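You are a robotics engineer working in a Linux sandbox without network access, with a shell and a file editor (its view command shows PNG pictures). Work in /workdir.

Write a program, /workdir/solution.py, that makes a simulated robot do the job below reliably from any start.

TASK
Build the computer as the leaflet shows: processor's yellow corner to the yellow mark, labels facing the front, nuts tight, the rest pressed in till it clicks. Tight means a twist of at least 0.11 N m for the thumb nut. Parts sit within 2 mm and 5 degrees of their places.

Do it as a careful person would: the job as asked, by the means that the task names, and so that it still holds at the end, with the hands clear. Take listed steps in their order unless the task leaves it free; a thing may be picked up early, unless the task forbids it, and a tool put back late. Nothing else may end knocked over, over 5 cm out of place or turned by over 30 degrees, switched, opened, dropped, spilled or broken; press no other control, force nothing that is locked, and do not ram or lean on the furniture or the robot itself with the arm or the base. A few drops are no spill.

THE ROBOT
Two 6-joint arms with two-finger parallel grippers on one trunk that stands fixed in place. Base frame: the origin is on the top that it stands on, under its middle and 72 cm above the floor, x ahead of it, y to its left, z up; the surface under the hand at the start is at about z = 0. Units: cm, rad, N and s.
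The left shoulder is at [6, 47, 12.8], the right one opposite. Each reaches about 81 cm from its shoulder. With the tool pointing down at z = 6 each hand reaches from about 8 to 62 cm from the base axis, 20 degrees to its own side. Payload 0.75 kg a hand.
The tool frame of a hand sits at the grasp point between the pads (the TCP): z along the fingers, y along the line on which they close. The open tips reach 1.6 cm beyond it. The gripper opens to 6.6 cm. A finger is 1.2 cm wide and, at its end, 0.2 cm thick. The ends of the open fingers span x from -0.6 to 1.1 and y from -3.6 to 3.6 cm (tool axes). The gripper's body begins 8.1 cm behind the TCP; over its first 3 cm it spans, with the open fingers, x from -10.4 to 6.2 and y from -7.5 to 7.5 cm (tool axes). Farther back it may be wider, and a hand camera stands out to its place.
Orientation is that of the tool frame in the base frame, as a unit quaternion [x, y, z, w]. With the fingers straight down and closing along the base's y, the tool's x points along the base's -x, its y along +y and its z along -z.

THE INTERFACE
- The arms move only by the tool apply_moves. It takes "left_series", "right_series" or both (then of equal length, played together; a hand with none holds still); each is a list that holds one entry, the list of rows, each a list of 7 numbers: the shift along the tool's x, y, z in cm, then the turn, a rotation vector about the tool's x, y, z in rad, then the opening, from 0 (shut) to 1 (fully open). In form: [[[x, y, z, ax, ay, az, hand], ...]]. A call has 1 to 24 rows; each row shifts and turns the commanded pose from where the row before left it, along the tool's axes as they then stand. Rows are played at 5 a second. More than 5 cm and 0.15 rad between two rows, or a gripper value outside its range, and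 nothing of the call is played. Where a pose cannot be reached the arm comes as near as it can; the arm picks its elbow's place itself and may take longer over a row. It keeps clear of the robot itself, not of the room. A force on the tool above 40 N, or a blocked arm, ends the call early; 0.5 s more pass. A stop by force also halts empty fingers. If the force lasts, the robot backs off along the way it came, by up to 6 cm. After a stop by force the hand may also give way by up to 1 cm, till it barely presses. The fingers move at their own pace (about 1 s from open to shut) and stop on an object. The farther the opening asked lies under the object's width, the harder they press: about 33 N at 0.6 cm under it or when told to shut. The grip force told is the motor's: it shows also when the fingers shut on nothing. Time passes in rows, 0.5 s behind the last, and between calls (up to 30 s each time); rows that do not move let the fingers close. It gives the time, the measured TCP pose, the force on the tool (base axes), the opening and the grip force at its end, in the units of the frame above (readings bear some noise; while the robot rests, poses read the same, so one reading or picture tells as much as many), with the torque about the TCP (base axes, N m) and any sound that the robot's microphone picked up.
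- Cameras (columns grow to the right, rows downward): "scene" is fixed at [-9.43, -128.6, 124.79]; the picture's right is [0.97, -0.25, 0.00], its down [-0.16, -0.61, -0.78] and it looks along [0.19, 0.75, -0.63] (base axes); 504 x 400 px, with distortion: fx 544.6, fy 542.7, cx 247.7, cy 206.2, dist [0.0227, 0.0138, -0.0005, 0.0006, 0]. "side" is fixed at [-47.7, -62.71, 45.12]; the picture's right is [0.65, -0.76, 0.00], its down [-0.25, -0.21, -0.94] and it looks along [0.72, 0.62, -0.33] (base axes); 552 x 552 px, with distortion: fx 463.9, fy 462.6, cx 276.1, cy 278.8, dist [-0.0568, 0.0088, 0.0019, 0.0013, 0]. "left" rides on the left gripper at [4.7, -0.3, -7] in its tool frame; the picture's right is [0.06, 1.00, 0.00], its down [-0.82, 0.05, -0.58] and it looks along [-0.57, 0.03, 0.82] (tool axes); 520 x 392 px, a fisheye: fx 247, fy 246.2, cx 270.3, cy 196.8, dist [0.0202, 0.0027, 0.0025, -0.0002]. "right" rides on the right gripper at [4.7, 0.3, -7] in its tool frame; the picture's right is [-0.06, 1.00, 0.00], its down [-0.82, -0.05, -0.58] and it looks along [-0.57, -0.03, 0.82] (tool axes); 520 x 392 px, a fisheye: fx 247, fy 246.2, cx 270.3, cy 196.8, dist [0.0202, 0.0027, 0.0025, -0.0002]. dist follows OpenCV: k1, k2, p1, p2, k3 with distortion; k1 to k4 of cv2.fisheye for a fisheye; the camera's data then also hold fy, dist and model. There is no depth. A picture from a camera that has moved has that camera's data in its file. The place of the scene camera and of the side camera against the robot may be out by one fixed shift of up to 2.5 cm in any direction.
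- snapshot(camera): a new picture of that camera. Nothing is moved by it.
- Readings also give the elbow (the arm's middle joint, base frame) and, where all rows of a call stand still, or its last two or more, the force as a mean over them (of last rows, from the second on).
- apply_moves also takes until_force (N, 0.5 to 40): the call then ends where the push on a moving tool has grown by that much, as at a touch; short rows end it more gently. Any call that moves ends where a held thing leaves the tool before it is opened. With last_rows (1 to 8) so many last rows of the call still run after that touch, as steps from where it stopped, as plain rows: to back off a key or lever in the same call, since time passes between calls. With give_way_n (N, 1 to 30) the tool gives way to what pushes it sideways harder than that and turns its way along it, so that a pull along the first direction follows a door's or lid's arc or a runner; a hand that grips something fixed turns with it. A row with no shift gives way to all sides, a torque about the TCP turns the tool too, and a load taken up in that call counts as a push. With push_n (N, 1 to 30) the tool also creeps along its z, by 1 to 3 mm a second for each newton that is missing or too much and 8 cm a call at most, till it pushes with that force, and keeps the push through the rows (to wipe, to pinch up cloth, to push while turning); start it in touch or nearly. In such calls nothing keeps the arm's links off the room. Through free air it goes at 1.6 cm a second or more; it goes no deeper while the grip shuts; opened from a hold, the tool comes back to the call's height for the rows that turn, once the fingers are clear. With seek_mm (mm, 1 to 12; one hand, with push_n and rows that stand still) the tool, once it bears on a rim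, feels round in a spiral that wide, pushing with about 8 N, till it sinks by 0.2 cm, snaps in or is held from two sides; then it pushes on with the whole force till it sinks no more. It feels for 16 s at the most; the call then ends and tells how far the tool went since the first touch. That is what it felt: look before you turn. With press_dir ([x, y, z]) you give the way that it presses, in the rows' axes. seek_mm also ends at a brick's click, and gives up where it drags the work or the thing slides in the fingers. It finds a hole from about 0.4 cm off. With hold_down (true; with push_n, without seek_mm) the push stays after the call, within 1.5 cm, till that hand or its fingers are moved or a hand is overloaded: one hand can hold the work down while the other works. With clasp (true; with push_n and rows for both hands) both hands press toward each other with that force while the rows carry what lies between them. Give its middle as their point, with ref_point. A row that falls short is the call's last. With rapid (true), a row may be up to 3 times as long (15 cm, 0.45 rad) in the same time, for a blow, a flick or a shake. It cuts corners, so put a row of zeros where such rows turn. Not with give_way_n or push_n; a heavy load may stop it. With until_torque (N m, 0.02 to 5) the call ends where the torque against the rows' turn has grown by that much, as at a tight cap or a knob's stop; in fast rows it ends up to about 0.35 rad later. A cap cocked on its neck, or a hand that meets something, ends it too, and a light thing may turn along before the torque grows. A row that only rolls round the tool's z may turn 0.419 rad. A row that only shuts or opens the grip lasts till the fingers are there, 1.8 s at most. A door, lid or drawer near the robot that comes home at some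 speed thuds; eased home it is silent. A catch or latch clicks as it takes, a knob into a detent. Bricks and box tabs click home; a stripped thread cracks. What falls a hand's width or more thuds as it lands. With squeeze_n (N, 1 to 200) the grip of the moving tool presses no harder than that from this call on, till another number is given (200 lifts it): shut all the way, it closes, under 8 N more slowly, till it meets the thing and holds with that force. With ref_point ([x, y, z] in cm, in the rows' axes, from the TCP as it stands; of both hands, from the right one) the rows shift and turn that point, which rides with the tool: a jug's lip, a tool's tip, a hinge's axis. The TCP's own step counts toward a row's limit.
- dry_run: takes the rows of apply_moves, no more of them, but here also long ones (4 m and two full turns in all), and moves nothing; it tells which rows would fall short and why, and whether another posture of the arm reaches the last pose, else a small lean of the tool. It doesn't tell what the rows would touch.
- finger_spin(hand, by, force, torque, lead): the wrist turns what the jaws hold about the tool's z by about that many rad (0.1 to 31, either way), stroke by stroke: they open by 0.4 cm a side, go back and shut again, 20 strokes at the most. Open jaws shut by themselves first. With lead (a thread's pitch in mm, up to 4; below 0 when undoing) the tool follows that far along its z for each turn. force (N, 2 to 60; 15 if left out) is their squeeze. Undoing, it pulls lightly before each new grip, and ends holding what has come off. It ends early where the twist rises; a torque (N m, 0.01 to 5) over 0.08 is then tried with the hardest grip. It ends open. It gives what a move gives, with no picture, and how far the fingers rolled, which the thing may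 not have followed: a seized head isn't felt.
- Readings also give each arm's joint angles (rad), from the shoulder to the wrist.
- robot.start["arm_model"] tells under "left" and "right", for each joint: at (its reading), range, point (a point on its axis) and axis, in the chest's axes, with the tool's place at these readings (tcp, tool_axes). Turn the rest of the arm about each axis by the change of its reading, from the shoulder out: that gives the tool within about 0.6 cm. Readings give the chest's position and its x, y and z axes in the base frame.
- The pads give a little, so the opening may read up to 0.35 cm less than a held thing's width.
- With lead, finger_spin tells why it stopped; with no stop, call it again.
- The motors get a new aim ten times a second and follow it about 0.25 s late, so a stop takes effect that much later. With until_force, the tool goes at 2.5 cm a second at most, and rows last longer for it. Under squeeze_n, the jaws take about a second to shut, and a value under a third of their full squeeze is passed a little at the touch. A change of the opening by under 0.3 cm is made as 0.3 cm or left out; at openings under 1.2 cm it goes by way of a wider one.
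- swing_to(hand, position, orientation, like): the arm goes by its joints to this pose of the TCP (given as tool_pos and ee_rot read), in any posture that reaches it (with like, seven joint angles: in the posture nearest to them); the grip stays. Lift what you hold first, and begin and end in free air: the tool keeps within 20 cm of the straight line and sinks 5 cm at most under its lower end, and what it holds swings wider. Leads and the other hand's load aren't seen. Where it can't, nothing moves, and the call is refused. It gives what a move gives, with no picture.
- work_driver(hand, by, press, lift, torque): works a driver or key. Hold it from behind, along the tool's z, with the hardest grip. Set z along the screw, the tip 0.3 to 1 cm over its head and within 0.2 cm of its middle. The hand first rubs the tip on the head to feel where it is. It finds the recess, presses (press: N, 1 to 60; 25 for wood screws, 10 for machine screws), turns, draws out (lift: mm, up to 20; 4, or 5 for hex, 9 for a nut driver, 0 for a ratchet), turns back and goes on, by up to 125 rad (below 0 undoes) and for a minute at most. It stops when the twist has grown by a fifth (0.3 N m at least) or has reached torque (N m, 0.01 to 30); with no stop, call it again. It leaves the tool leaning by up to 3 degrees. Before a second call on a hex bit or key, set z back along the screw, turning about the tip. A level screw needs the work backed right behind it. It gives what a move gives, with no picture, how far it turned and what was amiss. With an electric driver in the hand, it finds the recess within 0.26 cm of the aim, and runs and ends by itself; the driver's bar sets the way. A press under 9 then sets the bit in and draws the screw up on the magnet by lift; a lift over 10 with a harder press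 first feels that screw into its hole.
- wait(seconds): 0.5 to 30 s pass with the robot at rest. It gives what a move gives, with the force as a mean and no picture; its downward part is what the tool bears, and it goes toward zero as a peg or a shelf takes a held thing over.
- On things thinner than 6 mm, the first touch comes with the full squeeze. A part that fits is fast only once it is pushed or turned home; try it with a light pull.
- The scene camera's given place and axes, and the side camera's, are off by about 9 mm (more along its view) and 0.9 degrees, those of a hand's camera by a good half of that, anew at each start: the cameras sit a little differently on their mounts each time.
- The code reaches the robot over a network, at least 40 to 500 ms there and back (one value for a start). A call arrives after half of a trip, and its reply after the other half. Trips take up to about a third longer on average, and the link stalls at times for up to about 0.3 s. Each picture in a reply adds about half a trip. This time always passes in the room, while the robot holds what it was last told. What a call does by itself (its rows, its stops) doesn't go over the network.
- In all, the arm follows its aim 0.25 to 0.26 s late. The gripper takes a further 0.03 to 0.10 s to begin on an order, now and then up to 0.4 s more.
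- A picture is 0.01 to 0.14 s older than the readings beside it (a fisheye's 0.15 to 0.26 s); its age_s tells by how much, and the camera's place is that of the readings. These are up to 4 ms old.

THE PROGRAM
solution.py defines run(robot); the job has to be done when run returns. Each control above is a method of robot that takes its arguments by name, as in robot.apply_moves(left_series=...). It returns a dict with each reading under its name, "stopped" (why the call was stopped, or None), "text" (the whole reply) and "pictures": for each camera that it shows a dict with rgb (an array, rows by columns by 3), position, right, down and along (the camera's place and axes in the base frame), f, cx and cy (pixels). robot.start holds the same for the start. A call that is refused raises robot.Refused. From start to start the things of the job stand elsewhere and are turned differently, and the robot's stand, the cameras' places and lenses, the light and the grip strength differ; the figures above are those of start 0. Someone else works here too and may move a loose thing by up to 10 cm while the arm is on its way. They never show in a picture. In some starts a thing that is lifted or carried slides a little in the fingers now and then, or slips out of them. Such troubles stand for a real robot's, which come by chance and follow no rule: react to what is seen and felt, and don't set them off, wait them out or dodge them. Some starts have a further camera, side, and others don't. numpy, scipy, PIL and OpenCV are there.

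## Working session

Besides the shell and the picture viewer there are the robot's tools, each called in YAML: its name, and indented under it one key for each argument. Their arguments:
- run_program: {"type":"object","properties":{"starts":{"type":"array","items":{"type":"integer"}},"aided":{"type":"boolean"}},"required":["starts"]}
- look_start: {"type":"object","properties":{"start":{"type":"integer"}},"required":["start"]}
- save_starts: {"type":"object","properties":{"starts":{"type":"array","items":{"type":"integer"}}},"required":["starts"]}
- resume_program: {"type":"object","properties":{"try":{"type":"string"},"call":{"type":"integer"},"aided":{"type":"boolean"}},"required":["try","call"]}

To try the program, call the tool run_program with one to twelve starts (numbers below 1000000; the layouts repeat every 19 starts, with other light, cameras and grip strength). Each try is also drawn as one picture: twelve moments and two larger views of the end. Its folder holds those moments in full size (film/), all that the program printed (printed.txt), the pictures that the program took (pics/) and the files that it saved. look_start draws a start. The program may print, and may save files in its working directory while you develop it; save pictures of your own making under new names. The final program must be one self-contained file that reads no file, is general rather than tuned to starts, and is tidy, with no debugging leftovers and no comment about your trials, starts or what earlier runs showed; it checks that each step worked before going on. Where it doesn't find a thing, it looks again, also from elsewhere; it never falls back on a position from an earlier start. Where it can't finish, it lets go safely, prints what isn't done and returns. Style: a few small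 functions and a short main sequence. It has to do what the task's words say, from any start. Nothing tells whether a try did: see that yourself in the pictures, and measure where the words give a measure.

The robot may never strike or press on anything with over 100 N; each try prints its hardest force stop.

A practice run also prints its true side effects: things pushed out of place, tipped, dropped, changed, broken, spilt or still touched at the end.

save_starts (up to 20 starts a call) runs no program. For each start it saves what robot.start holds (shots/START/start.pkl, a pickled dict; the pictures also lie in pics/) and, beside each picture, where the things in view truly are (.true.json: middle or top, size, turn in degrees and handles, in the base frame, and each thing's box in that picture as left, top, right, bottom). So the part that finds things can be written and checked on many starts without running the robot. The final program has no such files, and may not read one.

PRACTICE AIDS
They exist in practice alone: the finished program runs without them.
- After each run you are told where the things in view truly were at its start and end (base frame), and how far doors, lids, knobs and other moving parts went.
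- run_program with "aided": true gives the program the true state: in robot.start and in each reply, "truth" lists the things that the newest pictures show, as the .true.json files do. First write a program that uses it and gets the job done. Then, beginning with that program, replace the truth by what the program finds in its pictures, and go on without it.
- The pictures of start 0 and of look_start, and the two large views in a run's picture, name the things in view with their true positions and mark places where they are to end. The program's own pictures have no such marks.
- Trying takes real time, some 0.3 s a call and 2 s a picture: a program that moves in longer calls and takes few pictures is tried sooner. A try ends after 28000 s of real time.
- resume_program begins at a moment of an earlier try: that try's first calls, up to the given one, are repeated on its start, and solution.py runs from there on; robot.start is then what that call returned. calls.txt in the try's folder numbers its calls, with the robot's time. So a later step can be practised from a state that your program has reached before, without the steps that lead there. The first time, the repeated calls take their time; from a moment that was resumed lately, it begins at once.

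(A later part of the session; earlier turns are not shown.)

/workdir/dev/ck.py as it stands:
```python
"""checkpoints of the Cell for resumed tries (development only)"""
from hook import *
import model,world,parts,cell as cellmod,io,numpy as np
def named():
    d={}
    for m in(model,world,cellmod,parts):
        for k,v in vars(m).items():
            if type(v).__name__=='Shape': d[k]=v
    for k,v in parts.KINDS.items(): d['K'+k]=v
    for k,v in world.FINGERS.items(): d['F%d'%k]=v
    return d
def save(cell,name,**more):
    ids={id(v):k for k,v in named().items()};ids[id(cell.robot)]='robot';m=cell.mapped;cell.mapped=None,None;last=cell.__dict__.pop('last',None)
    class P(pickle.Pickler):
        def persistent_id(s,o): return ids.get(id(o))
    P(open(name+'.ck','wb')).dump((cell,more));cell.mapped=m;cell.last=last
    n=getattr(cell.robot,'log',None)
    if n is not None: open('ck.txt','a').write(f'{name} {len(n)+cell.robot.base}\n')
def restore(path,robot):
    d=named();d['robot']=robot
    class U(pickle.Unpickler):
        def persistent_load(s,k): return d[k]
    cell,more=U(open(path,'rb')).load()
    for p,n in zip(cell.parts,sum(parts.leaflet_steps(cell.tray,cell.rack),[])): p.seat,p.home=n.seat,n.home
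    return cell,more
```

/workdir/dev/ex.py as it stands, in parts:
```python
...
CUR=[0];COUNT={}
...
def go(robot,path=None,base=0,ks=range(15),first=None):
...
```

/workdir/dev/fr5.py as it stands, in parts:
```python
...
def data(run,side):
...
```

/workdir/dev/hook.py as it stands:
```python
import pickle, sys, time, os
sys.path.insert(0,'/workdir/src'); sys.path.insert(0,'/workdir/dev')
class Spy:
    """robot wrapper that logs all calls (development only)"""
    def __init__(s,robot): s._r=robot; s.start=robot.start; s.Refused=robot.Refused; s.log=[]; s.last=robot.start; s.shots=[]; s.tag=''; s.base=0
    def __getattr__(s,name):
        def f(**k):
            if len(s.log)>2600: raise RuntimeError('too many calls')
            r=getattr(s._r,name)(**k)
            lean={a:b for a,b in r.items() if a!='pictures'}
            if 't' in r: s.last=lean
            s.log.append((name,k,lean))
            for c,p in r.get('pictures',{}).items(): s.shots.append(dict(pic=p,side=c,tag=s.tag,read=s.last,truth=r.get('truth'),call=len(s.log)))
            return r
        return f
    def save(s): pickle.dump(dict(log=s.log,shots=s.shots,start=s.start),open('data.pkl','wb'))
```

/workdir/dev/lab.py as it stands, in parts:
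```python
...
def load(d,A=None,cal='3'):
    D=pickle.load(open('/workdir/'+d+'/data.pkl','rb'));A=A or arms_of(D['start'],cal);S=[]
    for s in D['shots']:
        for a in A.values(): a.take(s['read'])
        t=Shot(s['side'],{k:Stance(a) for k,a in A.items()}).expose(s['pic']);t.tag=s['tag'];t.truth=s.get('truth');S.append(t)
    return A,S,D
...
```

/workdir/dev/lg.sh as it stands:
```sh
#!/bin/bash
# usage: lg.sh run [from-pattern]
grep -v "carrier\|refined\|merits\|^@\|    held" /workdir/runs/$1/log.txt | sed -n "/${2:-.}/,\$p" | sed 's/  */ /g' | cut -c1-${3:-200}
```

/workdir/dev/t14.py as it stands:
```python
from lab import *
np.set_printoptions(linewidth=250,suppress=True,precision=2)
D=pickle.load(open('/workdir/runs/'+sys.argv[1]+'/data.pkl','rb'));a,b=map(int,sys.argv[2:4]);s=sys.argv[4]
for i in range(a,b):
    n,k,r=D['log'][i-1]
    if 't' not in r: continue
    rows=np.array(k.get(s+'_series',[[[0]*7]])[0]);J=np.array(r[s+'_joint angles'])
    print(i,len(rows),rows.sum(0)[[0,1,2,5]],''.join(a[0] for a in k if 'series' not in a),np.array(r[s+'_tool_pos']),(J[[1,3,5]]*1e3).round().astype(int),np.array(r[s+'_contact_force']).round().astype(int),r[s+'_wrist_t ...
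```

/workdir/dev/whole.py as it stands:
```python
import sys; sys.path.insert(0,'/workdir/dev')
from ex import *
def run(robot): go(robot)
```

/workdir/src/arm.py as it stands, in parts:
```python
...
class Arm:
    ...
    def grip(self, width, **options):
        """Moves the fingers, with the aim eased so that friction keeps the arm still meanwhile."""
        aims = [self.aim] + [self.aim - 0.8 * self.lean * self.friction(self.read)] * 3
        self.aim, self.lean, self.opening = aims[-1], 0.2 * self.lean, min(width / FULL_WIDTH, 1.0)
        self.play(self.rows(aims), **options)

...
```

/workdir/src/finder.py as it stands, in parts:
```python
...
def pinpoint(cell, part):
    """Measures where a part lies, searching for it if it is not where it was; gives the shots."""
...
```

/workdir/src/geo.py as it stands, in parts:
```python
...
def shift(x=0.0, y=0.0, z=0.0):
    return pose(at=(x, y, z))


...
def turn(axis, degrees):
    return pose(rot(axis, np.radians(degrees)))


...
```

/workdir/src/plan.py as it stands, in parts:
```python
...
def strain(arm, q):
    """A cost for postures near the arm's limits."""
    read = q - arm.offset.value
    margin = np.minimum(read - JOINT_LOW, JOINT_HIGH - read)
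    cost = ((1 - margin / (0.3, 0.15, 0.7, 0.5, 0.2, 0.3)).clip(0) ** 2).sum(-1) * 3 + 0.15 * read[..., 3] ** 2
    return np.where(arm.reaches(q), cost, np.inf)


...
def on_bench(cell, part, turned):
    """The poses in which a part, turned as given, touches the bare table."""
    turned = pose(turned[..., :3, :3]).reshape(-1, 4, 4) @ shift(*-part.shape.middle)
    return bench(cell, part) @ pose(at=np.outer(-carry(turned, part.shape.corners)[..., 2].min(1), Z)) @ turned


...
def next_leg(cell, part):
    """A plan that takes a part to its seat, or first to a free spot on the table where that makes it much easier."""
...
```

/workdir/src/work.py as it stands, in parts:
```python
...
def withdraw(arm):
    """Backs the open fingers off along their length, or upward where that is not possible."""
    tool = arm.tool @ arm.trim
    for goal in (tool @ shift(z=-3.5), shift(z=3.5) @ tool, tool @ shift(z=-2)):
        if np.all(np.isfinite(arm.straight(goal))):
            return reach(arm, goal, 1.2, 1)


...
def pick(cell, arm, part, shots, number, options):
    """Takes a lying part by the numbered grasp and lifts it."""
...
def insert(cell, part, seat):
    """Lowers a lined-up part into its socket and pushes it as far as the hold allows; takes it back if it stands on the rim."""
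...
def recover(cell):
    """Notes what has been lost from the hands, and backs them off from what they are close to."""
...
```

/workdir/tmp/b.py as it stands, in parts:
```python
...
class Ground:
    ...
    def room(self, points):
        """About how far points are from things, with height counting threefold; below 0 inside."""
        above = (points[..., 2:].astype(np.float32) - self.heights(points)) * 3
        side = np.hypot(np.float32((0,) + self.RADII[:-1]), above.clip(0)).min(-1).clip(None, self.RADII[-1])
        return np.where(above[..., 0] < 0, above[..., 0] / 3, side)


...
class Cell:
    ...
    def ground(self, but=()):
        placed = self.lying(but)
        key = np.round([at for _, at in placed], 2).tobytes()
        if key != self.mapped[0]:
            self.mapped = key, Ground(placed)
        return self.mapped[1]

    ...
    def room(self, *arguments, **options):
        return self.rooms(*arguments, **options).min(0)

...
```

run_program:
  starts: [76,77,78,93]

```text
start 76: the program ran to its end; ended at 373 s after 164 calls; force stops 0; side effects: none; picture: runs/057_start76/film.png
truly, at the start (base frame, cm): processor middle [23.2, -18.5, 1.5], turned -13.0 degrees; heat sink middle [45.1, -31.8, 1.8], turned -60.0 degrees; thumb nut middle [29.3, -16.8, 2.6], turned -93.0 degrees; thumb nut middle [29.2, -20.3, 2.6], turned -93.0 degrees; thumb nut middle [29.0, -23.8, 2.6], turned -93.0 degrees; thumb nut middle [28.8, -27.3, 2.6], turned -93.0 degrees; cooling fan middle [9.3, -20.4, 0.8], turned -150.0 degrees; memory stick middle [27.7, 35.3, 2.3], turned 0.0 degrees; memory stick middle [27.7, 30.8, 2.3], turned 0.0 degrees; graphics card middle [27.8, 45.5, 4.1], turned -90.0 degrees; network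 card middle [24.3, 41.4, 1.7], turned 160.0 degrees; disk drive middle [32.6, -31.5, 5.6], turned -93.0 degrees; disk drive middle [37.2, -31.7, 5.6], turned -93.0 degrees; coin cell middle [22.9, -23.3, 1.5], turned -93.0 degrees; beeper middle [14.6, -30.2, 0.6], turned 24.0 degrees; mainboard frame middle [28.8, 4.0, 2.5], turned -90.0 degrees
truly, at the end (base frame, cm): processor middle [30.6, 4.7, 2.5], turned -90.0 degrees; heat sink middle [45.1, -31.8, 1.8], turned -60.0 degrees; thumb nut middle [29.3, -16.8, 2.6], turned -93.0 degrees; thumb nut middle [29.2, -20.3, 2.6], turned -93.0 degrees; thumb nut middle [29.0, -23.8, 2.6], turned -93.0 degrees; thumb nut middle [28.8, -27.3, 2.6], turned -93.0 degrees; cooling fan middle [9.3, -20.4, 0.8], turned -150.0 degrees; memory stick middle [27.7, 35.3, 2.3], turned 0.0 degrees; memory stick middle [27.7, 30.8, 2.3], turned 0.0 degrees; graphics card middle [27.8, 45.5, 4.1], turned -90.0 degrees; network card middle [24.3, 41.4, 1.7], turned 160.0 degrees; disk drive middle [32.6, -31.5, 5.6], turned -93.0 degrees; disk drive middle [37.2, -31.7, 5.6], turned -93.0 degrees; coin cell middle [22.9, -23.3, 1.5], turned -93.0 degrees; beeper middle [14.6, -30.2, 0.6], turned 24.0 degrees; card holder middle [27.7, 38.1, 1.3], turned -90.0 degrees
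unseen []
drop from [13.18 -9.9   9.84] 17.598480977348984
real 149

start 77: the program ran to its end; ended at 226 s after 103 calls; force stops 0; side effects: none; picture: runs/057_start77/film.png
truly, at the start (base frame, cm): processor middle [28.3, -19.8, 1.5], turned -13.0 degrees; heat sink middle [49.9, -27.0, 1.8], turned 70.0 degrees; thumb nut middle [34.4, -18.1, 2.6], turned -93.0 degrees; thumb nut middle [34.2, -21.6, 2.6], turned -93.0 degrees; thumb nut middle [34.0, -25.1, 2.6], turned -93.0 degrees; thumb nut middle [33.8, -28.6, 2.6], turned -93.0 degrees; cooling fan middle [24.6, -32.6, 1.4], turned -4.0 degrees; memory stick middle [34.8, 34.8, 2.3], turned -12.0 degrees; memory stick middle [33.9, 30.4, 2.3], turned -12.0 degrees; graphics card middle [36.9, 44.7, 4.1], turned -102.0 degrees; network card middle [47.6, 27.6, 0.6], turned 128.0 degrees; disk drive middle [37.6, -32.8, 5.6], turned -93.0 degrees; disk drive middle [42.2, -33.0, 5.6], turned -93.0 degrees; coin cell middle [27.9, -24.5, 1.5], turned -93.0 degrees; beeper middle [14.5, -32.9, 0.6], turned -143.0 degrees; mainboard frame middle [33.8, 4.0, 2.5], turned -90.0 degrees
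truly, at the end (base frame, cm): processor middle [10.9, -0.4, 0.2], turned 23.0 degrees; heat sink middle [49.9, -27.0, 1.8], turned 70.0 degrees; thumb nut middle [34.4, -18.1, 2.6], turned -93.0 degrees; thumb nut middle [34.2, -21.6, 2.6], turned -93.0 degrees; thumb nut middle [34.0, -25.1, 2.6], turned -93.0 degrees; thumb nut middle [33.8, -28.6, 2.6], turned -93.0 degrees; cooling fan middle [24.6, -32.6, 1.4], turned -4.0 degrees; memory stick middle [34.8, 34.8, 2.3], turned -12.0 degrees; memory stick middle [33.9, 30.4, 2.3], turned -12.0 degrees; graphics card middle [36.9, 44.7, 4.1], turned -102.0 degrees; network card middle [47.6, 27.6, 0.6], turned 128.0 degrees; disk drive middle [37.6, -32.8, 5.6], turned -93.0 degrees; disk drive middle [42.2, -33.0, 5.6], turned -93.0 degrees; coin cell middle [27.9, -24.5, 1.5], turned -93.0 degrees; beeper middle [14.5, -32.9, 0.6], turned -143.0 degrees; mainboard frame middle [33.8, 4.0, 2.5], turned -90.0 degrees
unseen []
drop from [16.82  0.1  11.84] 18.742812270429468
Traceback (most recent call last):
  File "/workdir/dev/ex.py", line 29, in go
    if first: first(r,cell,more)
              ~~~~~^^^^^^^^^^^^^
  File "solution.py", line 14, in first
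    cell.go(arm,arm.ik(at@inv(part.at)));arm.grip(6.5);arm.load=None;part.put(shift(*at[:2,3]),1);part.grasp=None;withdraw(arm)
    ~~~~~~~^^^^^^^^^^^^^^^^^^^^^^^^^^^^^
  File "/workdir/src/cell.py", line 93, in go
    raise Trouble(f"the {arm.side} arm was stopped: {arm.reply['stopped']}")
arm.Trouble: the right arm was stopped: stopped in row 19 (right hand): the held thing left the tool; the commanded pose is now the measured one
real 108

start 78: the program ran to its end; ended at 500 s after 238 calls; force stops 0; side effects: none; picture: runs/057_start78/film.png
truly, at the start (base frame, cm): processor middle [28.2, -21.1, 1.5], turned -9.0 degrees; heat sink middle [44.1, -20.7, 2.3], turned -76.0 degrees; thumb nut middle [34.2, -19.0, 2.6], turned -89.0 degrees; thumb nut middle [34.3, -22.5, 2.6], turned -89.0 degrees; thumb nut middle [34.3, -26.0, 2.6], turned -89.0 degrees; thumb nut middle [34.3, -29.5, 2.6], turned -89.0 degrees; cooling fan middle [14.3, -18.0, 0.8], turned 150.0 degrees; memory stick middle [26.5, 33.7, 2.3], turned -10.0 degrees; memory stick middle [25.7, 29.3, 2.3], turned -10.0 degrees; graphics card middle [28.3, 43.7, 4.1], turned -100.0 degrees; network card middle [47.1, 13.7, 0.4], turned 89.0 degrees; disk drive middle [38.4, -33.5, 5.6], turned -89.0 degrees; disk drive middle [43.0, -33.5, 5.6], turned -89.0 degrees; coin cell middle [28.2, -25.9, 1.5], turned -89.0 degrees; beeper middle [11.7, -31.3, 0.6], turned -145.0 degrees; mainboard frame middle [33.8, 4.0, 2.5], turned -90.0 degrees
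truly, at the end (base frame, cm): processor middle [28.2, -21.1, 1.5], turned -9.0 degrees; heat sink middle [35.6, 4.7, 4.4], turned 90.0 degrees; thumb nut middle [34.2, -19.0, 2.6], turned -89.0 degrees; thumb nut middle [34.3, -22.5, 2.6], turned -89.0 degrees; thumb nut middle [34.3, -26.0, 2.6], turned -89.0 degrees; thumb nut middle [34.3, -29.5, 2.6], turned -89.0 degrees; cooling fan middle [35.6, 4.7, 6.5], turned -90.0 degrees; memory stick middle [26.5, 33.7, 2.3], turned -10.0 degrees; memory stick middle [25.7, 29.3, 2.3], turned -10.0 degrees; graphics card middle [28.3, 43.7, 4.1], turned -100.0 degrees; network card middle [47.1, 13.7, 0.4], turned 89.0 degrees; disk drive middle [38.4, -33.5, 5.6], turned -89.0 degrees; disk drive middle [43.0, -33.5, 5.6], turned -89.0 degrees; coin cell middle [28.2, -25.9, 1.5], turned -89.0 degrees; beeper middle [11.7, -31.3, 0.6], turned -145.0 degrees; card holder middle [27.0, 36.5, 1.3], turned -100.0 degrees
unseen []
drop from [16.63  0.64  6.78] 12.83125383654529
real 202

start 93: the program ran to its end; ended at 709 s after 328 calls; force stops 0; side effects: none; picture: runs/057_start93/film.png
truly, at the start (base frame, cm): processor middle [29.8, -18.5, 1.5], turned -13.0 degrees; heat sink middle [43.3, -21.8, 2.3], turned -90.0 degrees; thumb nut middle [34.8, -15.2, 1.5], turned 28.0 degrees; thumb nut middle [35.7, -20.3, 2.6], turned -93.0 degrees; thumb nut middle [35.5, -23.8, 2.6], turned -93.0 degrees; thumb nut middle [34.4, -30.0, 1.5], turned 102.0 degrees; cooling fan middle [38.3, -44.2, 0.8], turned 85.0 degrees; memory stick middle [31.0, 34.6, 2.3], turned 34.0 degrees; memory stick middle [33.5, 31.0, 2.3], turned 34.0 degrees; graphics card middle [25.3, 43.0, 4.1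], turned -56.0 degrees; network card middle [34.5, 41.4, 2.3], turned 125.0 degrees; disk drive middle [39.0, -31.6, 5.6], turned -93.0 degrees; disk drive middle [43.6, -31.8, 5.6], turned -93.0 degrees; coin cell middle [29.4, -23.3, 1.5], turned -93.0 degrees; beeper middle [19.1, -23.3, 0.6], turned -117.0 degrees; mainboard frame middle [33.8, 4.0, 2.5], turned -90.0 degrees
truly, at the end (base frame, cm): processor middle [29.8, -18.5, 1.5], turned -13.0 degrees; heat sink middle [43.3, -21.8, 2.3], turned -90.0 degrees; thumb nut middle [34.8, -15.2, 1.5], turned 28.0 degrees; thumb nut middle [35.7, -20.3, 2.6], turned -93.0 degrees; thumb nut middle [35.5, -23.8, 2.6], turned -93.0 degrees; thumb nut middle [34.4, -30.0, 1.5], turned 102.0 degrees; cooling fan middle [38.3, -44.2, 0.8], turned 85.0 degrees; memory stick middle [26.0, 5.1, 3.9], turned -90.0 degrees; memory stick middle [28.2, 5.1, 3.9], turned -90.0 degrees; graphics card middle [35.8, 14.4, 5.9], turned -90.0 degrees; network card middle [39.5, 18.3, 5.5], turned -90.0 degrees; disk drive middle [39.0, -31.6, 5.6], turned -93.0 degrees; disk drive middle [43.6, -31.8, 5.6], turned -93.0 degrees; coin cell middle [29.4, -23.3, 1.5], turned -93.0 degrees; beeper middle [19.1, -23.3, 0.6], turned -117.0 degrees; card holder middle [29.4, 37.0, 1.3], turned -56.0 degrees
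unseen []
real 280
```

```bash
cd /workdir; for s in 76 77 78 93; do echo == $s; dev/lg.sh 057_start$s . 230; done; cd dev; python t14.py 057_start77 90 104 right | cut -c1-170
```

```text
== 76
processor l 0.5 tilt 0 
 lined 1 [-0. -0.02 0.02] [-0.2 0.2 0. ]
 entered [-0.06 0.08 0.01] 0N [-0.03 -0. -0.02] 4N [-0.02 -0.01 -0.05] 
 seen [0.08 0.09 1.87]
== 77
 ## ['stopped in row 19 (right hand): the held thing left the tool; the commanded pose is now the measured one'] [18.44 -5.85 11.8 ] [ 0.86 0.5 1.66 1.07 1.58 -1.22]
 ## off right [ 0.03 -5.04 -0.08] [0. 0. 0. 0. 0. 0.]
== 78
heat sink r 0.8 tilt 20 
 lined 4 [0.02 0.01 0.07] [ 0.5 -0.3 0.2]
 entered [0.03 0.05 1.05] 0N [-0.05 -0.03 1.01] 4N [-0.06 -0.1 0.46] 4N [-0.11 -0.12 0.12] 4N [-0.13 -0.16 -0.12] 4N [-0.09 -0.11 -0.11] 
 seen [ 0.1 -0.22 3.56]
fan l 0.0 tilt 0 
 lined 2 [-0.01 0.04 0.06] [ 0.3 0.1 -0.2]
 entered [-0.04 0.01 0.2 ] 0N [-0.05 0.02 0.28] 4N [-0.01 -0.03 0.15] 4N [-0.01 -0.04 0.14] 8N [-0.02 -0.05 0.12] 12N [-0.03 -0.05 0.11] 16N [-0.04 -0.04 0.1 ] 20N [-0.05 -0.01 0.01] CLICK 
== 93
memory stick l 0.0 tilt 0 
 lined 1 [-0.03 -0.02 -0.05] [-0.2 0.1 0. ]
 entered [-0.07 -0.03 1.01] 0N [-0.06 -0.06 0.96] 4N [-0.08 -0.05 0.75] 4N [-0.1 -0.03 0.71] 8N [-0.09 -0.03 0.56] 8N [-0.09 -0.03 0.52] 12N [-0.09 -0.04 0.47] 16N [-0.09 -0.04 0.47] 20N [-0.07 -0.04 0.46] 24N [ 0.04 -0.02 0.01] C
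memory stick l 0.4 tilt 0 
 lined 1 [ 0.03 -0.01 -0.14] [-0.2 0. 0.2]
 entered [-0.01 0.07 1.11] 0N [-0.02 0. 0.99] 0N [-0.01 -0.01 0.95] 4N [0.04 0.02 0.76] 4N [ 0.03 -0.02 0.58] 4N [0.03 0. 0.53] 8N [0.04 0.02 0.46] 12N [0.04 0.02 0.43] 16N [0.01 0.03 0.23] 16N [-0.03 0.03 -0.05] CLICK 
network card lrl 15.3 tilt 0 
 lined 1 [ 0.03 0.01 -0.1 ] [-0.2 0. -0.1]
 entered [0.04 0.02 0.33] 0N [0.01 0. 0.21] 0N [ 0.02 -0.03 0.2 ] 4N [0.05 0.04 0.09] CLICK 
graphics card l 0.5 tilt 10 
 lined 1 [-0.04 -0.04 0.02] [-0. -0.1 0. ]
 entered [ 0.02 -0.04 0.57] 0N [ 0.03 -0.02 0.53] 4N [-0.02 0.05 0.09] 4N [-0. 0.04 0.08] 8N [ 0.04 0.04 -0.02] CLICK 
90 3 [-0.2  -0.07 -0.09  0.01]  [ 27.44 -16.74   7.58] [ 115 2026  981] [1 3 1] -0.18 3.3 
91 15 [-3.47 -1.46  2.46 -0.83]  [ 29.4  -20.16   5.94] [ 211 1894 1162] [-8 -6  0] 0.03 3.3 
92 3 [ 0.16 -0.04 -0.11 -0.  ]  [ 29.41 -20.15   5.95] [ 213 1892 1162] [-1 -2 -1] -0.01 6.6 
93 1 [0 0 0 0] s [ 29.42 -20.14   5.95] [ 213 1892 1162] [-1 -1  0] 0.01 6.6 
95 3 [ 0.03 -0.01 -0.02 -0.  ]  [ 29.42 -20.14   5.96] [ 211 1892 1164] [ 1  2 -2] -0.02 3.3 
96 3 [ 0.22 -0.01  2.37 -0.  ]  [ 28.98 -19.91   4.19] [ 234 1930 1094] [2 1 6] 0.11 3.3 
97 2 [-0.26 -0.02 -0.73  0.01]  [ 29.03 -20.02   4.01] [ 234 1936 1086] [ 8  9 -3] 0.01 3.3 
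98 2 [ 0.19  0.    1.96 -0.01]  [ 28.89 -19.9    3.  ] [ 251 1950 1052] [2 0 6] 0.03 3.3 
99 3 [-0.13  0.2  -0.49  0.  ]  [ 28.87 -19.87   3.01] [ 251 1950 1052] [4 3 2] 0.08 2.79 
100 6 [ 0.55  0.28 -4.69  0.  ]  [ 28.84 -19.94   6.95] [ 180 1902 1171] [ 0  1 -7] -0.07 2.79 
101 1 [0 0 0 0] s [ 28.85 -19.93   6.99] [ 178 1901 1171] [ 1  1 -7] -0.09 2.79 
103 24 [-4.57 15.02  6.61 -2.63]  [18.35 -5.94 11.66] [ 503 1660 1578] [-2 -3  1] -0.09 0.0  19 (right hand): the held thing left the tool
```

```bash
cd /workdir; cat > solution.py <<'E'
import sys; sys.path.insert(0,'/workdir/dev')
from ex import *
def flip(k):
    def first(r,cell,more):
      part=cell.parts[k];CUR[0]=k
      for n in range(7):
        shots=pinpoint(cell,part)
        if part.at[2,2]<0.3: print('flipped after',n,part.at[:3,2:].T);return
        plan,final=next_leg(cell,part);arm=plan.chain[0][0]
        try:
          pick(cell,arm,part,shots,plan.chain[0][1],plan.pick)
          ats=on_bench(cell,part,ROUND[:,None]@np.array([turn(a,s*t) for a in (0,1) for s in (1,-1) for t in (100,115,130,150)]))
          ats=np.concatenate([shift(z=z)@ats for z in (2,4,6,8,10,14)])
          q=arm.ik(ats@inv(part.at));cost=strain(arm,q)+.3*ats[:,2,3]+np.where(cell.room(arm,np.nan_to_num(q),cell.ground([part]),drop=1.5)>1,0,np.inf)+10*ats[:,2,2]+RANDOM.normal(size=len(q))
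          at=ats[cost.argmin()];print('drop from',at[:3,2:].T,end=' ')
          cell.go(arm,arm.ik(at@inv(part.at)));arm.grip(6.5);arm.load=None;part.put(shift(*at[:2,3]),1);part.grasp=None;withdraw(arm)
        except Trouble as t: print(t);recover(cell)
    return first
def run(robot):
    n=int(os.getcwd().split('start')[-1])
    if n in (76,77): go(robot,ks=[2],first=flip(2))
    else: go(robot,ks=[3,8],first=flip(8))
E
```

```text
(no output)
```

run_program:
  starts: [76,77,78]

```text
start 76: the program ran to its end; ended at 712 s after 330 calls; force stops 0; side effects: none; picture: runs/058_start76/film.png
truly, at the start (base frame, cm): processor middle [23.2, -18.5, 1.5], turned -13.0 degrees; heat sink middle [45.1, -31.8, 1.8], turned -60.0 degrees; thumb nut middle [29.3, -16.8, 2.6], turned -93.0 degrees; thumb nut middle [29.2, -20.3, 2.6], turned -93.0 degrees; thumb nut middle [29.0, -23.8, 2.6], turned -93.0 degrees; thumb nut middle [28.8, -27.3, 2.6], turned -93.0 degrees; cooling fan middle [9.3, -20.4, 0.8], turned -150.0 degrees; memory stick middle [27.7, 35.3, 2.3], turned 0.0 degrees; memory stick middle [27.7, 30.8, 2.3], turned 0.0 degrees; graphics card middle [27.8, 45.5, 4.1], turned -90.0 degrees; network card middle [24.3, 41.4, 1.7], turned 160.0 degrees; disk drive middle [32.6, -31.5, 5.6], turned -93.0 degrees; disk drive middle [37.2, -31.7, 5.6], turned -93.0 degrees; coin cell middle [22.9, -23.3, 1.5], turned -93.0 degrees; beeper middle [14.6, -30.2, 0.6], turned 24.0 degrees; mainboard frame middle [28.8, 4.0, 2.5], turned -90.0 degrees
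truly, at the end (base frame, cm): processor middle [30.6, 4.7, 2.5], turned -90.0 degrees; heat sink middle [45.1, -31.8, 1.8], turned -60.0 degrees; thumb nut middle [29.3, -16.8, 2.6], turned -93.0 degrees; thumb nut middle [29.2, -20.3, 2.6], turned -93.0 degrees; thumb nut middle [29.0, -23.8, 2.6], turned -93.0 degrees; thumb nut middle [28.8, -27.3, 2.6], turned -93.0 degrees; cooling fan middle [9.3, -20.4, 0.8], turned -150.0 degrees; memory stick middle [27.7, 35.3, 2.3], turned 0.0 degrees; memory stick middle [27.7, 30.8, 2.3], turned 0.0 degrees; graphics card middle [27.8, 45.5, 4.1], turned -90.0 degrees; network card middle [24.3, 41.4, 1.7], turned 160.0 degrees; disk drive middle [32.6, -31.5, 5.6], turned -93.0 degrees; disk drive middle [37.2, -31.7, 5.6], turned -93.0 degrees; coin cell middle [22.9, -23.3, 1.5], turned -93.0 degrees; beeper middle [14.6, -30.2, 0.6], turned 24.0 degrees; card holder middle [27.7, 38.1, 1.3], turned -90.0 degrees
unseen []
drop from [[ 0.95 -0.25 -0.17]
 [12.8  -9.95 15.87]] drop from [[ 0.88 -0.23 -0.42]
 [12.82 -9.95 15.75]] drop from [[  0.95   0.25  -0.17]
 [ 12.8  -10.05  15.87]] flipped after 3 [[ 0.   -0.   -1.  ]
 [ 6.41 -9.39  0.45]]
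processor: trying again, as the processor is not where it was
real 253

start 77: the program ran to its end; ended at 721 s after 402 calls; force stops 0; side effects: none; picture: runs/058_start77/film.png
truly, at the start (base frame, cm): processor middle [28.3, -19.8, 1.5], turned -13.0 degrees; heat sink middle [49.9, -27.0, 1.8], turned 70.0 degrees; thumb nut middle [34.4, -18.1, 2.6], turned -93.0 degrees; thumb nut middle [34.2, -21.6, 2.6], turned -93.0 degrees; thumb nut middle [34.0, -25.1, 2.6], turned -93.0 degrees; thumb nut middle [33.8, -28.6, 2.6], turned -93.0 degrees; cooling fan middle [24.6, -32.6, 1.4], turned -4.0 degrees; memory stick middle [34.8, 34.8, 2.3], turned -12.0 degrees; memory stick middle [33.9, 30.4, 2.3], turned -12.0 degrees; graphics card middle [36.9, 44.7, 4.1], turned -102.0 degrees; network card middle [47.6, 27.6, 0.6], turned 128.0 degrees; disk drive middle [37.6, -32.8, 5.6], turned -93.0 degrees; disk drive middle [42.2, -33.0, 5.6], turned -93.0 degrees; coin cell middle [27.9, -24.5, 1.5], turned -93.0 degrees; beeper middle [14.5, -32.9, 0.6], turned -143.0 degrees; mainboard frame middle [33.8, 4.0, 2.5], turned -90.0 degrees
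truly, at the end (base frame, cm): processor middle [35.6, 4.7, 2.5], turned -90.0 degrees; heat sink middle [49.9, -27.0, 1.8], turned 70.0 degrees; thumb nut middle [34.4, -18.1, 2.6], turned -93.0 degrees; thumb nut middle [34.2, -21.6, 2.6], turned -93.0 degrees; thumb nut middle [34.0, -25.1, 2.6], turned -93.0 degrees; thumb nut middle [33.8, -28.6, 2.6], turned -93.0 degrees; cooling fan middle [24.6, -32.6, 1.4], turned -4.0 degrees; memory stick middle [34.8, 34.8, 2.3], turned -12.0 degrees; memory stick middle [33.9, 30.4, 2.3], turned -12.0 degrees; graphics card middle [36.9, 44.7, 4.1], turned -102.0 degrees; network card middle [47.6, 27.6, 0.6], turned 128.0 degrees; disk drive middle [37.6, -32.8, 5.6], turned -93.0 degrees; disk drive middle [42.2, -33.0, 5.6], turned -93.0 degrees; coin cell middle [27.9, -24.5, 1.5], turned -93.0 degrees; beeper middle [14.5, -32.9, 0.6], turned -143.0 degrees; card holder middle [35.4, 37.5, 1.3], turned -102.0 degrees
unseen []
drop from [[ 0.25 -0.95 -0.17]
 [16.95  0.2   9.87]] drop from [[ 0.25  0.95 -0.17]
 [16.95 -0.2  15.87]] the left arm was stopped: stopped in row 14 (left hand): the held thing left the tool; the commanded pose is now the measured one
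drop from [[ 0.7   0.7  -0.17]
 [16.85 -0.15 11.87]] drop from [[ 0.85  0.49 -0.17]
 [16.82 -0.1  15.87]] flipped after 4 [[ 0.01  0.08 -1.  ]
 [27.54 26.08  0.53]]
processor: trying again, as the left arm was stopped: stopped in row 7 (left hand): the held thing left the tool; the commanded pose is now the measured one
real 269

start 78: the program ran to its end; ended at 627 s after 290 calls; force stops 0; side effects: none; picture: runs/058_start78/film.png
truly, at the start (base frame, cm): processor middle [28.2, -21.1, 1.5], turned -9.0 degrees; heat sink middle [44.1, -20.7, 2.3], turned -76.0 degrees; thumb nut middle [34.2, -19.0, 2.6], turned -89.0 degrees; thumb nut middle [34.3, -22.5, 2.6], turned -89.0 degrees; thumb nut middle [34.3, -26.0, 2.6], turned -89.0 degrees; thumb nut middle [34.3, -29.5, 2.6], turned -89.0 degrees; cooling fan middle [14.3, -18.0, 0.8], turned 150.0 degrees; memory stick middle [26.5, 33.7, 2.3], turned -10.0 degrees; memory stick middle [25.7, 29.3, 2.3], turned -10.0 degrees; graphics card middle [28.3, 43.7, 4.1], turned -100.0 degrees; network card middle [47.1, 13.7, 0.4], turned 89.0 degrees; disk drive middle [38.4, -33.5, 5.6], turned -89.0 degrees; disk drive middle [43.0, -33.5, 5.6], turned -89.0 degrees; coin cell middle [28.2, -25.9, 1.5], turned -89.0 degrees; beeper middle [11.7, -31.3, 0.6], turned -145.0 degrees; mainboard frame middle [33.8, 4.0, 2.5], turned -90.0 degrees
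truly, at the end (base frame, cm): processor middle [28.2, -21.1, 1.5], turned -9.0 degrees; heat sink middle [35.6, 4.8, 4.4], turned 90.0 degrees; thumb nut middle [34.2, -19.0, 2.6], turned -89.0 degrees; thumb nut middle [34.3, -22.5, 2.6], turned -89.0 degrees; thumb nut middle [34.3, -26.0, 2.6], turned -89.0 degrees; thumb nut middle [34.3, -29.5, 2.6], turned -89.0 degrees; cooling fan middle [35.6, 4.8, 6.5], turned -90.0 degrees; memory stick middle [26.5, 33.7, 2.3], turned -10.0 degrees; memory stick middle [25.7, 29.3, 2.3], turned -10.0 degrees; graphics card middle [28.3, 43.7, 4.1], turned -100.0 degrees; network card middle [47.1, 13.7, 0.4], turned 89.0 degrees; disk drive middle [38.4, -33.5, 5.6], turned -89.0 degrees; disk drive middle [43.0, -33.5, 5.6], turned -89.0 degrees; coin cell middle [28.2, -25.9, 1.5], turned -89.0 degrees; beeper middle [11.7, -31.3, 0.6], turned -145.0 degrees; card holder middle [27.0, 36.5, 1.3], turned -100.0 degrees
unseen []
drop from [[ 0.45 -0.78 -0.42]
 [16.66  0.6  16.88]] flipped after 1 [[ -0.    -0.    -1.  ]
 [  2.25 -12.95   1.68]]
real 235
```

```bash
cd /workdir; for s in 76 77 78; do echo == $s; grep -v "carrier\|^@" runs/058_start$s/log.txt | sed 's/  */ /g' | cut -c1-170 | tail -42 | grep -v "refined\|merits"; done; cd dev; python - <<'E'
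import pickle,numpy as np
for run in ('058_start77',):
    D=pickle.load(open(f'/workdir/runs/{run}/data.pkl','rb'))
    for i,(n,k,r) in enumerate(D['log'],1):
        if 'left the tool' in (r.get('stopped') or ''):
            s='left' if 'left_series' in k else 'right'
            rows=np.array(k[s+'_series'][0]);print(i,r['stopped'][:20],np.round(rows[:,:6],2)[:15].tolist(),[D['log'][j][2].get(s+'_grip_width') for j in range(i-8,i)],[D['log'][j][2].get('t') for j in range(i-8,i)])
E
```

```text
== 76
 straddle 0.84 [-0.04 0.06 0. ] held 157 183 [0. 0.12 0.22] [-0.58 -0.03 -0.48]
 straddle 0.13 [-0.01 0.09 0. ] held 157 183 [-0. 0.04 0.22] [-0.3 -0.13 -0.32]
 straddle 0.13 [ 0.07 -0.06 0.02] held 175 177 [0. 0.15 0.25] [ 0.76 -0.07 0.19]
processor r 14.3 tilt 57 relay
 straddle -0.02 [-0.06 0.01 0.16] 0N [-0.1 0.02 0.27] 4N [-0.1 0.04 0.27] 
 held 67 105 [-0. -0.14 -0.05] [ 1.27 0.1 -0. ]
processor r 0.2 tilt 10 
!! the processor is not where it was ['', '']
processor l 1.3 tilt 0 
 straddle 0.16 [ 0.02 -0.04 -0.08] held 160 185 [-0. -0.04 0.12] [ 0.22 -0.11 -0.04]
 lined 1 [0.02 0.01 0.02] [-0.2 -0.2 0. ]
 entered [-0.05 0.02 0.27] 0N [-0.01 -0.08 0.3 ] 4N [-0.06 0.1 0.07] 4N [ 0.03 -0.03 -0.01] 
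 seen [0.03 0.01 0.71]
== 77
 held 148 178 [0.04 0. 0.14] [ 0.09 -2.61 0.19]
 ## ['stopped in row 14 (left hand): the held thing left the tool; the commanded pose is now the measured one'] [8.56 8.22 7.24] [-1.16 0.35 1.85 -0.76 1.28 -1.38]
 ## off left [-8.47 6.69 -8.33] [0. 0. 0. 0. 0. 0.]
 straddle -0.13 [0.01 0.05 0.22] 0N [-0.1 0.01 0.28] 0N [-0.08 -0.01 0.26] 4N [-0.06 -0.03 0.23] 
 held 171 172 [0.13 0. 0.35] [-0.01 0.05 0.1 ]
 straddle 0.15 [ 0.01 -0.04 -0.01] held 170 187 [-0. -0. 0.29] [ 0.69 -0.2 -0.03]
processor l 12.2 tilt 67 relay
 straddle 0.04 [ 0.02 -0.04 0.2 ] 0N [ 0.03 -0.08 0.24] 0N [ 0.02 -0.09 0.22] 4N [ 0.04 -0.14 0.2 ] 
 held 103 109 [-0.03 -0.02 -0.08] [0.26 1.02 0.11]
processor l 0.3 tilt 0 
 straddle 0.09 [ 0.06 -0. 0.12] 0N [ 0.06 -0.04 0.18] 0N [ 0.05 -0.01 0.1 ] 4N [ 0.05 -0.01 0.1 ] 
 held 169 188 [-0. -0.01 0.13] [0.02 0.06 0.05]
 ## ['stopped in row 7 (left hand): the held thing left the tool; the commanded pose is now the measured one'] [22.1 1.53 9.31] [-1.25 0.5 1.32 0.04 1.32 -0.61]
 ## off left [-13.49 -3. 3.41] [0. 0. 0. 0. 0. 0.]
!! the left arm was stopped: stopped in row 7 (left hand): the held thing left the tool; the commanded pose is now the measured one ['stopped in row 7 (left hand): the he
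processor l 0.0 tilt 0 
 straddle 0.13 [ 0.03 0.05 -0.08] held 144 176 [ 0.01 -0.05 0.13] [ 0.32 -0.04 -0.19]
 lined 3 [ 0.02 -0.03 0.05] [-0.1 0. 0. ]
 entered [-0.07 0.04 0.1 ] 0N [-0.01 -0.02 -0.01] 0N [ 0.01 -0. -0.02] 4N [ 0.03 -0.01 -0.04] 
 seen [ 0.02 -0.01 0.41]
== 78
 straddle 0.53 [ 0.01 0.05 -0.05] held 134 135 [-0. -0.1 0.52] [ 0.49 -0.01 -0.16]
heat sink r 0.8 tilt 20 
 straddle 1.56 [-0.08 0.01 -0.09] held 243 251 [-0.01 -0.22 1.87] [-0.18 0.33 0.19]
 lined 1 [ 0.05 -0.02 0.08] [ 0. 0.1 -0.2]
 entered [ 0.1 -0.11 0.86] entered [ 0.04 -0.02 0.85] 0N [0.1 0.11 0.95] 4N [-0.08 -0.11 0.42] 4N [-0.14 -0.1 0.1 ] 4N [-0.14 -0.08 -0.02] 4N [-0.12 -0.09 -0.05] 
 seen [ 0.16 -0.11 2.27]
fan r 6.6 tilt 76 relay
 blocked [0.21 0.2 0.21] [-0.23 -0.03 0.21] None
 straddle 0.12 [-0.34 -0.12 0.23] held 88 89 [0. 0.09 1.01] [ 0.6 -0. 0. ]
fan l 0.0 tilt 0 
 straddle 0.72 [-0.06 -0.02 -0.12] held 97 98 [0. 0.01 0.44] [-0.12 -0.11 -0.06]
 lined 2 [ 0.03 -0.01 0.04] [-0.3 -0.2 -0. ]
 entered [ 0.11 -0.13 0.15] 0N [ 0.08 -0.09 0.16] 4N [ 0.04 -0.04 0.16] 8N [ 0.04 -0.04 0.13] 12N [ 0.04 -0.05 0.11] 16N [ 0.05 -0.04 0.01] CLICK 
141 stopped in row 14 (l [[0.86, 0.85, 0.53, -0.0, 0.06, -0.07], [0.79, 0.85, 0.5, -0.0, 0.06, -0.07], [0.67, 0.66, 0.26, 0.0, 0.06, -0.07], [0.62, 0.65, 0.22, 0.0, 0.06, -0.07], [0.58, 0.64, 0.19, 0.0, 0.06, -0.07], [0.54, 0.62, 0.16, 0.0, 0.06, -0.07], [0.51, 0.6, 0.12, 0.0, 0.06, -0.07], [0.48, 0.58, 0.09, 0.0, 0.06, -0.07], [0.45, 0.56, 0.05, 0.0, 0.06, -0.07], [0.43, 0.53, 0.02, 0.0, 0.06, -0.07], [0.41, 0.51, -0.02, -0.0, 0.06, -0.07], [0.39, 0.48, -0.05, -0.0, 0.06, -0.07], [0.38, 0.45, -0.09, -0.0, 0.06, -0.07], [0.37, 0.43, -0.12, -0.0, 0.06, -0.07], [0.36, 0.4, -0.16, -0.0, 0.06, -0.07]] [3.3, 3.3, 3.3, 2.79, 2.79, 2.79, None, 0.0] [271.6, 272.5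, 273.5, 274.6, 276.4, 277.4, None, 282.4]
331 stopped in row 7 (le [[-0.14, 0.0, -2.39, -0.01, 0.0, -0.0], [-0.08, 0.09, -2.52, -0.0, -0.0, -0.0], [0.0, 0.0, 0.0, 0.0, 0.0, 0.0], [-1.29, 0.49, 1.55, -0.02, 0.01, 0.09], [-1.17, 0.51, 0.35, 0.0, -0.0, 0.09], [-1.1, 0.66, 0.36, 0.0, -0.0, 0.09], [-1.02, 0.8, 0.36, -0.0, 0.0, 0.09], [-0.91, 0.93, 0.37, -0.0, 0.0, 0.09], [-0.8, 1.04, 0.37, -0.0, 0.0, 0.09], [-0.67, 1.14, 0.38, -0.0, 0.0, 0.09], [-0.53, 1.22, 0.38, -0.0, 0.0, 0.09], [-0.38, 1.28, 0.38, -0.0, 0.0, 0.09], [-0.22, 1.33, 0.39, -0.0, 0.0, 0.09], [-0.05, 1.35, 0.39, -0.0, 0.0, 0.09], [0.11, 1.35, 0.4, -0.0, 0.0, 0.09]] [3.32, 3.3, 3.3, 2.79, 2.79, 2.79, None, 0.0] [608.9, 609.9, 610.8, 612.0, 613.8, 614.8, None, 617.4]
```

```bash
cd /workdir; cp dev/whole.py solution.py; rm -rf runs/02[0-9]*/*.ck runs/03[0-9]*/*.ck runs/04[0-5]*/*.ck; df -h /workdir | tail -1
```

```text
/dev/vda        252G   30G   52G  37% /
```

run_program:
  starts: [77,63,79,80]

```text
start 77: the program ran to its end; ended at 2581 s after 1549 calls; force stops 0; side effects: none; picture: runs/059_start77/film.png
truly, at the start (base frame, cm): processor middle [28.3, -19.8, 1.5], turned -13.0 degrees; heat sink middle [49.9, -27.0, 1.8], turned 70.0 degrees; thumb nut middle [34.4, -18.1, 2.6], turned -93.0 degrees; thumb nut middle [34.2, -21.6, 2.6], turned -93.0 degrees; thumb nut middle [34.0, -25.1, 2.6], turned -93.0 degrees; thumb nut middle [33.8, -28.6, 2.6], turned -93.0 degrees; cooling fan middle [24.6, -32.6, 1.4], turned -4.0 degrees; memory stick middle [34.8, 34.8, 2.3], turned -12.0 degrees; memory stick middle [33.9, 30.4, 2.3], turned -12.0 degrees; graphics card middle [36.9, 44.7, 4.1], turned -102.0 degrees; network card middle [47.6, 27.6, 0.6],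 turned 128.0 degrees; disk drive middle [37.6, -32.8, 5.6], turned -93.0 degrees; disk drive middle [42.2, -33.0, 5.6], turned -93.0 degrees; coin cell middle [27.9, -24.5, 1.5], turned -93.0 degrees; beeper middle [14.5, -32.9, 0.6], turned -143.0 degrees; mainboard frame middle [33.8, 4.0, 2.5], turned -90.0 degrees
truly, at the end (base frame, cm): processor middle [35.3, 5.0, 2.5], turned -89.0 degrees; heat sink middle [35.2, 4.9, 4.4], turned -89.0 degrees; thumb nut middle [38.2, 9.7, 5.3], turned 72.0 degrees; thumb nut middle [32.3, 0.2, 5.3], turned 71.0 degrees; thumb nut middle [32.2, 9.6, 5.3], turned 17.0 degrees; thumb nut middle [38.3, 0.3, 5.3], turned -87.0 degrees; cooling fan middle [35.2, 4.9, 6.5], turned -179.0 degrees; memory stick middle [25.7, 5.2, 3.9], turned -89.0 degrees; memory stick middle [27.9, 5.2, 3.9], turned -89.0 degrees; graphics card middle [35.4, 14.7, 5.9], turned -89.0 degrees; network card middle [39.1, 18.6, 5.5], turned -89.0 degrees; disk drive middle [29.6, -6.8, 6.6], turned -89.0 degrees; disk drive middle [37.6, -6.7, 6.6], turned -90.0 degrees; coin cell middle [26.7, 16.8, 2.4], turned -123.0 degrees; beeper middle [25.4, 13.8, 2.6], turned -99.0 degrees; card holder middle [35.3, 37.6, 1.3], turned -102.0 degrees
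unseen []
thumb nut: trying again, as the thumb nut has slid in the fingers
thumb nut: trying again, as the thumb nut did not go in
fan: trying again, as no free way for the left arm
real 1166

start 63: the program ran to its end; ended at 2711 s after 1537 calls; force stops 0; side effects: none; picture: runs/059_start63/film.png
truly, at the start (base frame, cm): processor middle [22.3, -24.5, 1.5], turned -10.0 degrees; heat sink middle [20.5, -47.3, 1.7], turned -179.0 degrees; thumb nut middle [28.3, -22.5, 2.6], turned -90.0 degrees; thumb nut middle [28.3, -26.0, 2.6], turned -90.0 degrees; thumb nut middle [28.3, -29.5, 2.6], turned -90.0 degrees; thumb nut middle [26.3, -39.7, 1.5], turned -125.0 degrees; cooling fan middle [51.1, -35.3, 0.8], turned 138.0 degrees; memory stick middle [28.0, 27.3, 2.3], turned 16.0 degrees; memory stick middle [29.2, 23.0, 2.3], turned 16.0 degrees; graphics card middle [25.3, 37.1, 4.1], turned -74.0 degrees; network card middle [45.4, 24.2, 0.4], turned -76.0 degrees; disk drive middle [32.3, -37.0, 5.6], turned -90.0 degrees; disk drive middle [36.9, -37.0, 5.6], turned -90.0 degrees; coin cell middle [22.2, -29.3, 1.5], turned -90.0 degrees; beeper middle [41.8, -37.1, 0.6], turned 91.0 degrees; parts holder middle [29.8, -31.0, 1.3], turned -90.0 degrees
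truly, at the end (base frame, cm): processor middle [30.5, -0.3, 2.5], turned -90.0 degrees; heat sink middle [30.5, -0.3, 4.4], turned 90.0 degrees; thumb nut middle [33.5, 4.3, 5.3], turned 106.0 degrees; thumb nut middle [27.5, -5.1, 5.3], turned -47.0 degrees; thumb nut middle [27.5, 4.3, 5.3], turned 65.0 degrees; thumb nut middle [33.5, -5.1, 5.3], turned -139.0 degrees; cooling fan middle [30.5, -0.3, 6.5], turned -90.0 degrees; memory stick middle [20.9, 0.1, 4.0], turned -90.0 degrees; memory stick middle [23.1, 0.0, 3.9], turned -90.0 degrees; graphics card middle [30.7, 9.4, 5.9], turned -90.0 degrees; network card middle [34.5, 13.3, 5.5], turned -90.0 degrees; disk drive middle [24.7, -12.1, 6.6], turned -90.0 degrees; disk drive middle [32.7, -12.1, 6.6], turned -90.0 degrees; coin cell middle [22.1, 11.6, 2.4], turned 122.0 degrees; beeper middle [20.7, 8.6, 2.6], turned 84.0 degrees; parts holder middle [30.0, -31.0, 1.3], turned -89.0 degrees
unseen []
heat sink: trying again, as the heat sink has slid in the fingers
fan: trying again, as the fan is not where it was
real 1215

start 79: the program ran to its end; ended at 2579 s after 1544 calls; force stops 3, the hardest at 44 N; side effects: none; picture: runs/059_start79/film.png
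truly, at the start (base frame, cm): processor middle [27.3, -19.5, 1.5], turned -10.0 degrees; heat sink middle [8.0, -21.2, 1.7], turned 41.0 degrees; thumb nut middle [33.3, -17.5, 2.6], turned -90.0 degrees; thumb nut middle [33.3, -21.0, 2.6], turned -90.0 degrees; thumb nut middle [33.3, -24.5, 2.6], turned -90.0 degrees; thumb nut middle [33.3, -28.0, 2.6], turned -90.0 degrees; cooling fan middle [58.5, -23.3, 0.8], turned 94.0 degrees; memory stick middle [30.5, 35.3, 2.3], turned -19.0 degrees; memory stick middle [29.1, 31.0, 2.3], turned -19.0 degrees; graphics card middle [33.7, 44.9, 4.1], turned -109.0 degrees; network card middle [26.8, 42.2, 1.0], turned -51.0 degrees; disk drive middle [37.3, -32.0, 5.6], turned -90.0 degrees; disk drive middle [41.9, -32.0, 5.6], turned -90.0 degrees; coin cell middle [27.2, -24.3, 1.5], turned -90.0 degrees; beeper middle [22.6, -38.6, 0.6], turned 93.0 degrees; mainboard frame middle [33.8, 4.0, 2.5], turned -90.0 degrees
truly, at the end (base frame, cm): processor middle [35.3, 4.4, 2.5], turned -91.0 degrees; heat sink middle [35.3, 4.5, 4.4], turned -91.0 degrees; thumb nut middle [38.4, 9.0, 5.3], turned -2.0 degrees; thumb nut middle [32.2, -0.3, 5.3], turned 28.0 degrees; thumb nut middle [32.4, 9.1, 5.3], turned 24.0 degrees; thumb nut middle [38.2, -0.4, 5.3], turned 1.0 degrees; cooling fan middle [35.3, 4.5, 6.5], turned 179.0 degrees; memory stick middle [25.7, 4.9, 3.9], turned -91.0 degrees; memory stick middle [27.9, 4.9, 4.0], turned -91.0 degrees; graphics card middle [35.7, 14.1, 5.9], turned -91.0 degrees; network card middle [39.5, 17.9, 5.5], turned -91.0 degrees; disk drive middle [29.3, -7.3, 6.6], turned -91.0 degrees; disk drive middle [37.3, -7.4, 6.6], turned -91.0 degrees; coin cell middle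 [27.1, 16.5, 2.4], turned -133.0 degrees; beeper middle [25.6, 13.5, 2.6], turned -28.0 degrees; card holder middle [31.4, 38.0, 1.3], turned -109.0 degrees
unseen []
real 1150

start 80: the program ran to its end; ended at 2433 s after 1447 calls; force stops 0; side effects: none; picture: runs/059_start80/film.png
truly, at the start (base frame, cm): processor middle [25.0, -20.4, 1.5], turned -7.0 degrees; heat sink middle [28.4, -40.3, 1.8], turned -95.0 degrees; thumb nut middle [30.9, -18.0, 2.6], turned -87.0 degrees; thumb nut middle [31.1, -21.5, 2.6], turned -87.0 degrees; thumb nut middle [31.3, -25.0, 2.6], turned -87.0 degrees; thumb nut middle [31.5, -28.5, 2.6], turned -87.0 degrees; cooling fan middle [12.4, -19.4, 0.8], turned -57.0 degrees; memory stick middle [25.0, 35.5, 2.3], turned -23.0 degrees; memory stick middle [23.3, 31.4, 2.3], turned -23.0 degrees; graphics card middle [29.0, 44.9, 4.1], turned -113.0 degrees; network card middle [38.0, 36.5, 0.6], turned 26.0 degrees; disk drive middle [35.7, -32.3, 5.6], turned -87.0 degrees; disk drive middle [40.3, -32.0, 5.6], turned -87.0 degrees; coin cell middle [25.2, -25.2, 1.5], turned -87.0 degrees; beeper middle [49.0, -34.6, 0.6], turned 21.0 degrees; mainboard frame middle [33.8, 4.0, 2.5], turned -90.0 degrees
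truly, at the end (base frame, cm): processor middle [35.5, 4.6, 2.5], turned -90.0 degrees; heat sink middle [35.6, 4.7, 4.4], turned -90.0 degrees; thumb nut middle [38.5, 9.3, 5.3], turned -116.0 degrees; thumb nut middle [32.5, -0.1, 5.3], turned -78.0 degrees; thumb nut middle [32.5, 9.3, 5.3], turned -1.0 degrees; thumb nut middle [38.5, -0.1, 5.3], turned -11.0 degrees; cooling fan middle [35.6, 4.7, 6.5], turned 90.0 degrees; memory stick middle [25.9, 5.0, 3.9], turned -90.0 degrees; memory stick middle [28.1, 5.0, 3.9], turned -90.0 degrees; graphics card middle [35.7, 14.4, 5.9], turned -90.0 degrees; network card middle [39.5, 18.2, 5.5], turned -90.0 degrees; disk drive middle [29.7, -7.1, 6.6], turned -90.0 degrees; disk drive middle [37.7, -7.1, 6.6], turned -90.0 degrees; coin cell middle [27.1, 16.6, 2.4], turned 138.0 degrees; beeper middle [25.7, 13.6, 2.6], turned -68.0 degrees; card holder middle [26.1, 38.1, 1.3], turned -113.0 degrees
unseen []
network card: trying again, as the network card did not go in
real 1096
```

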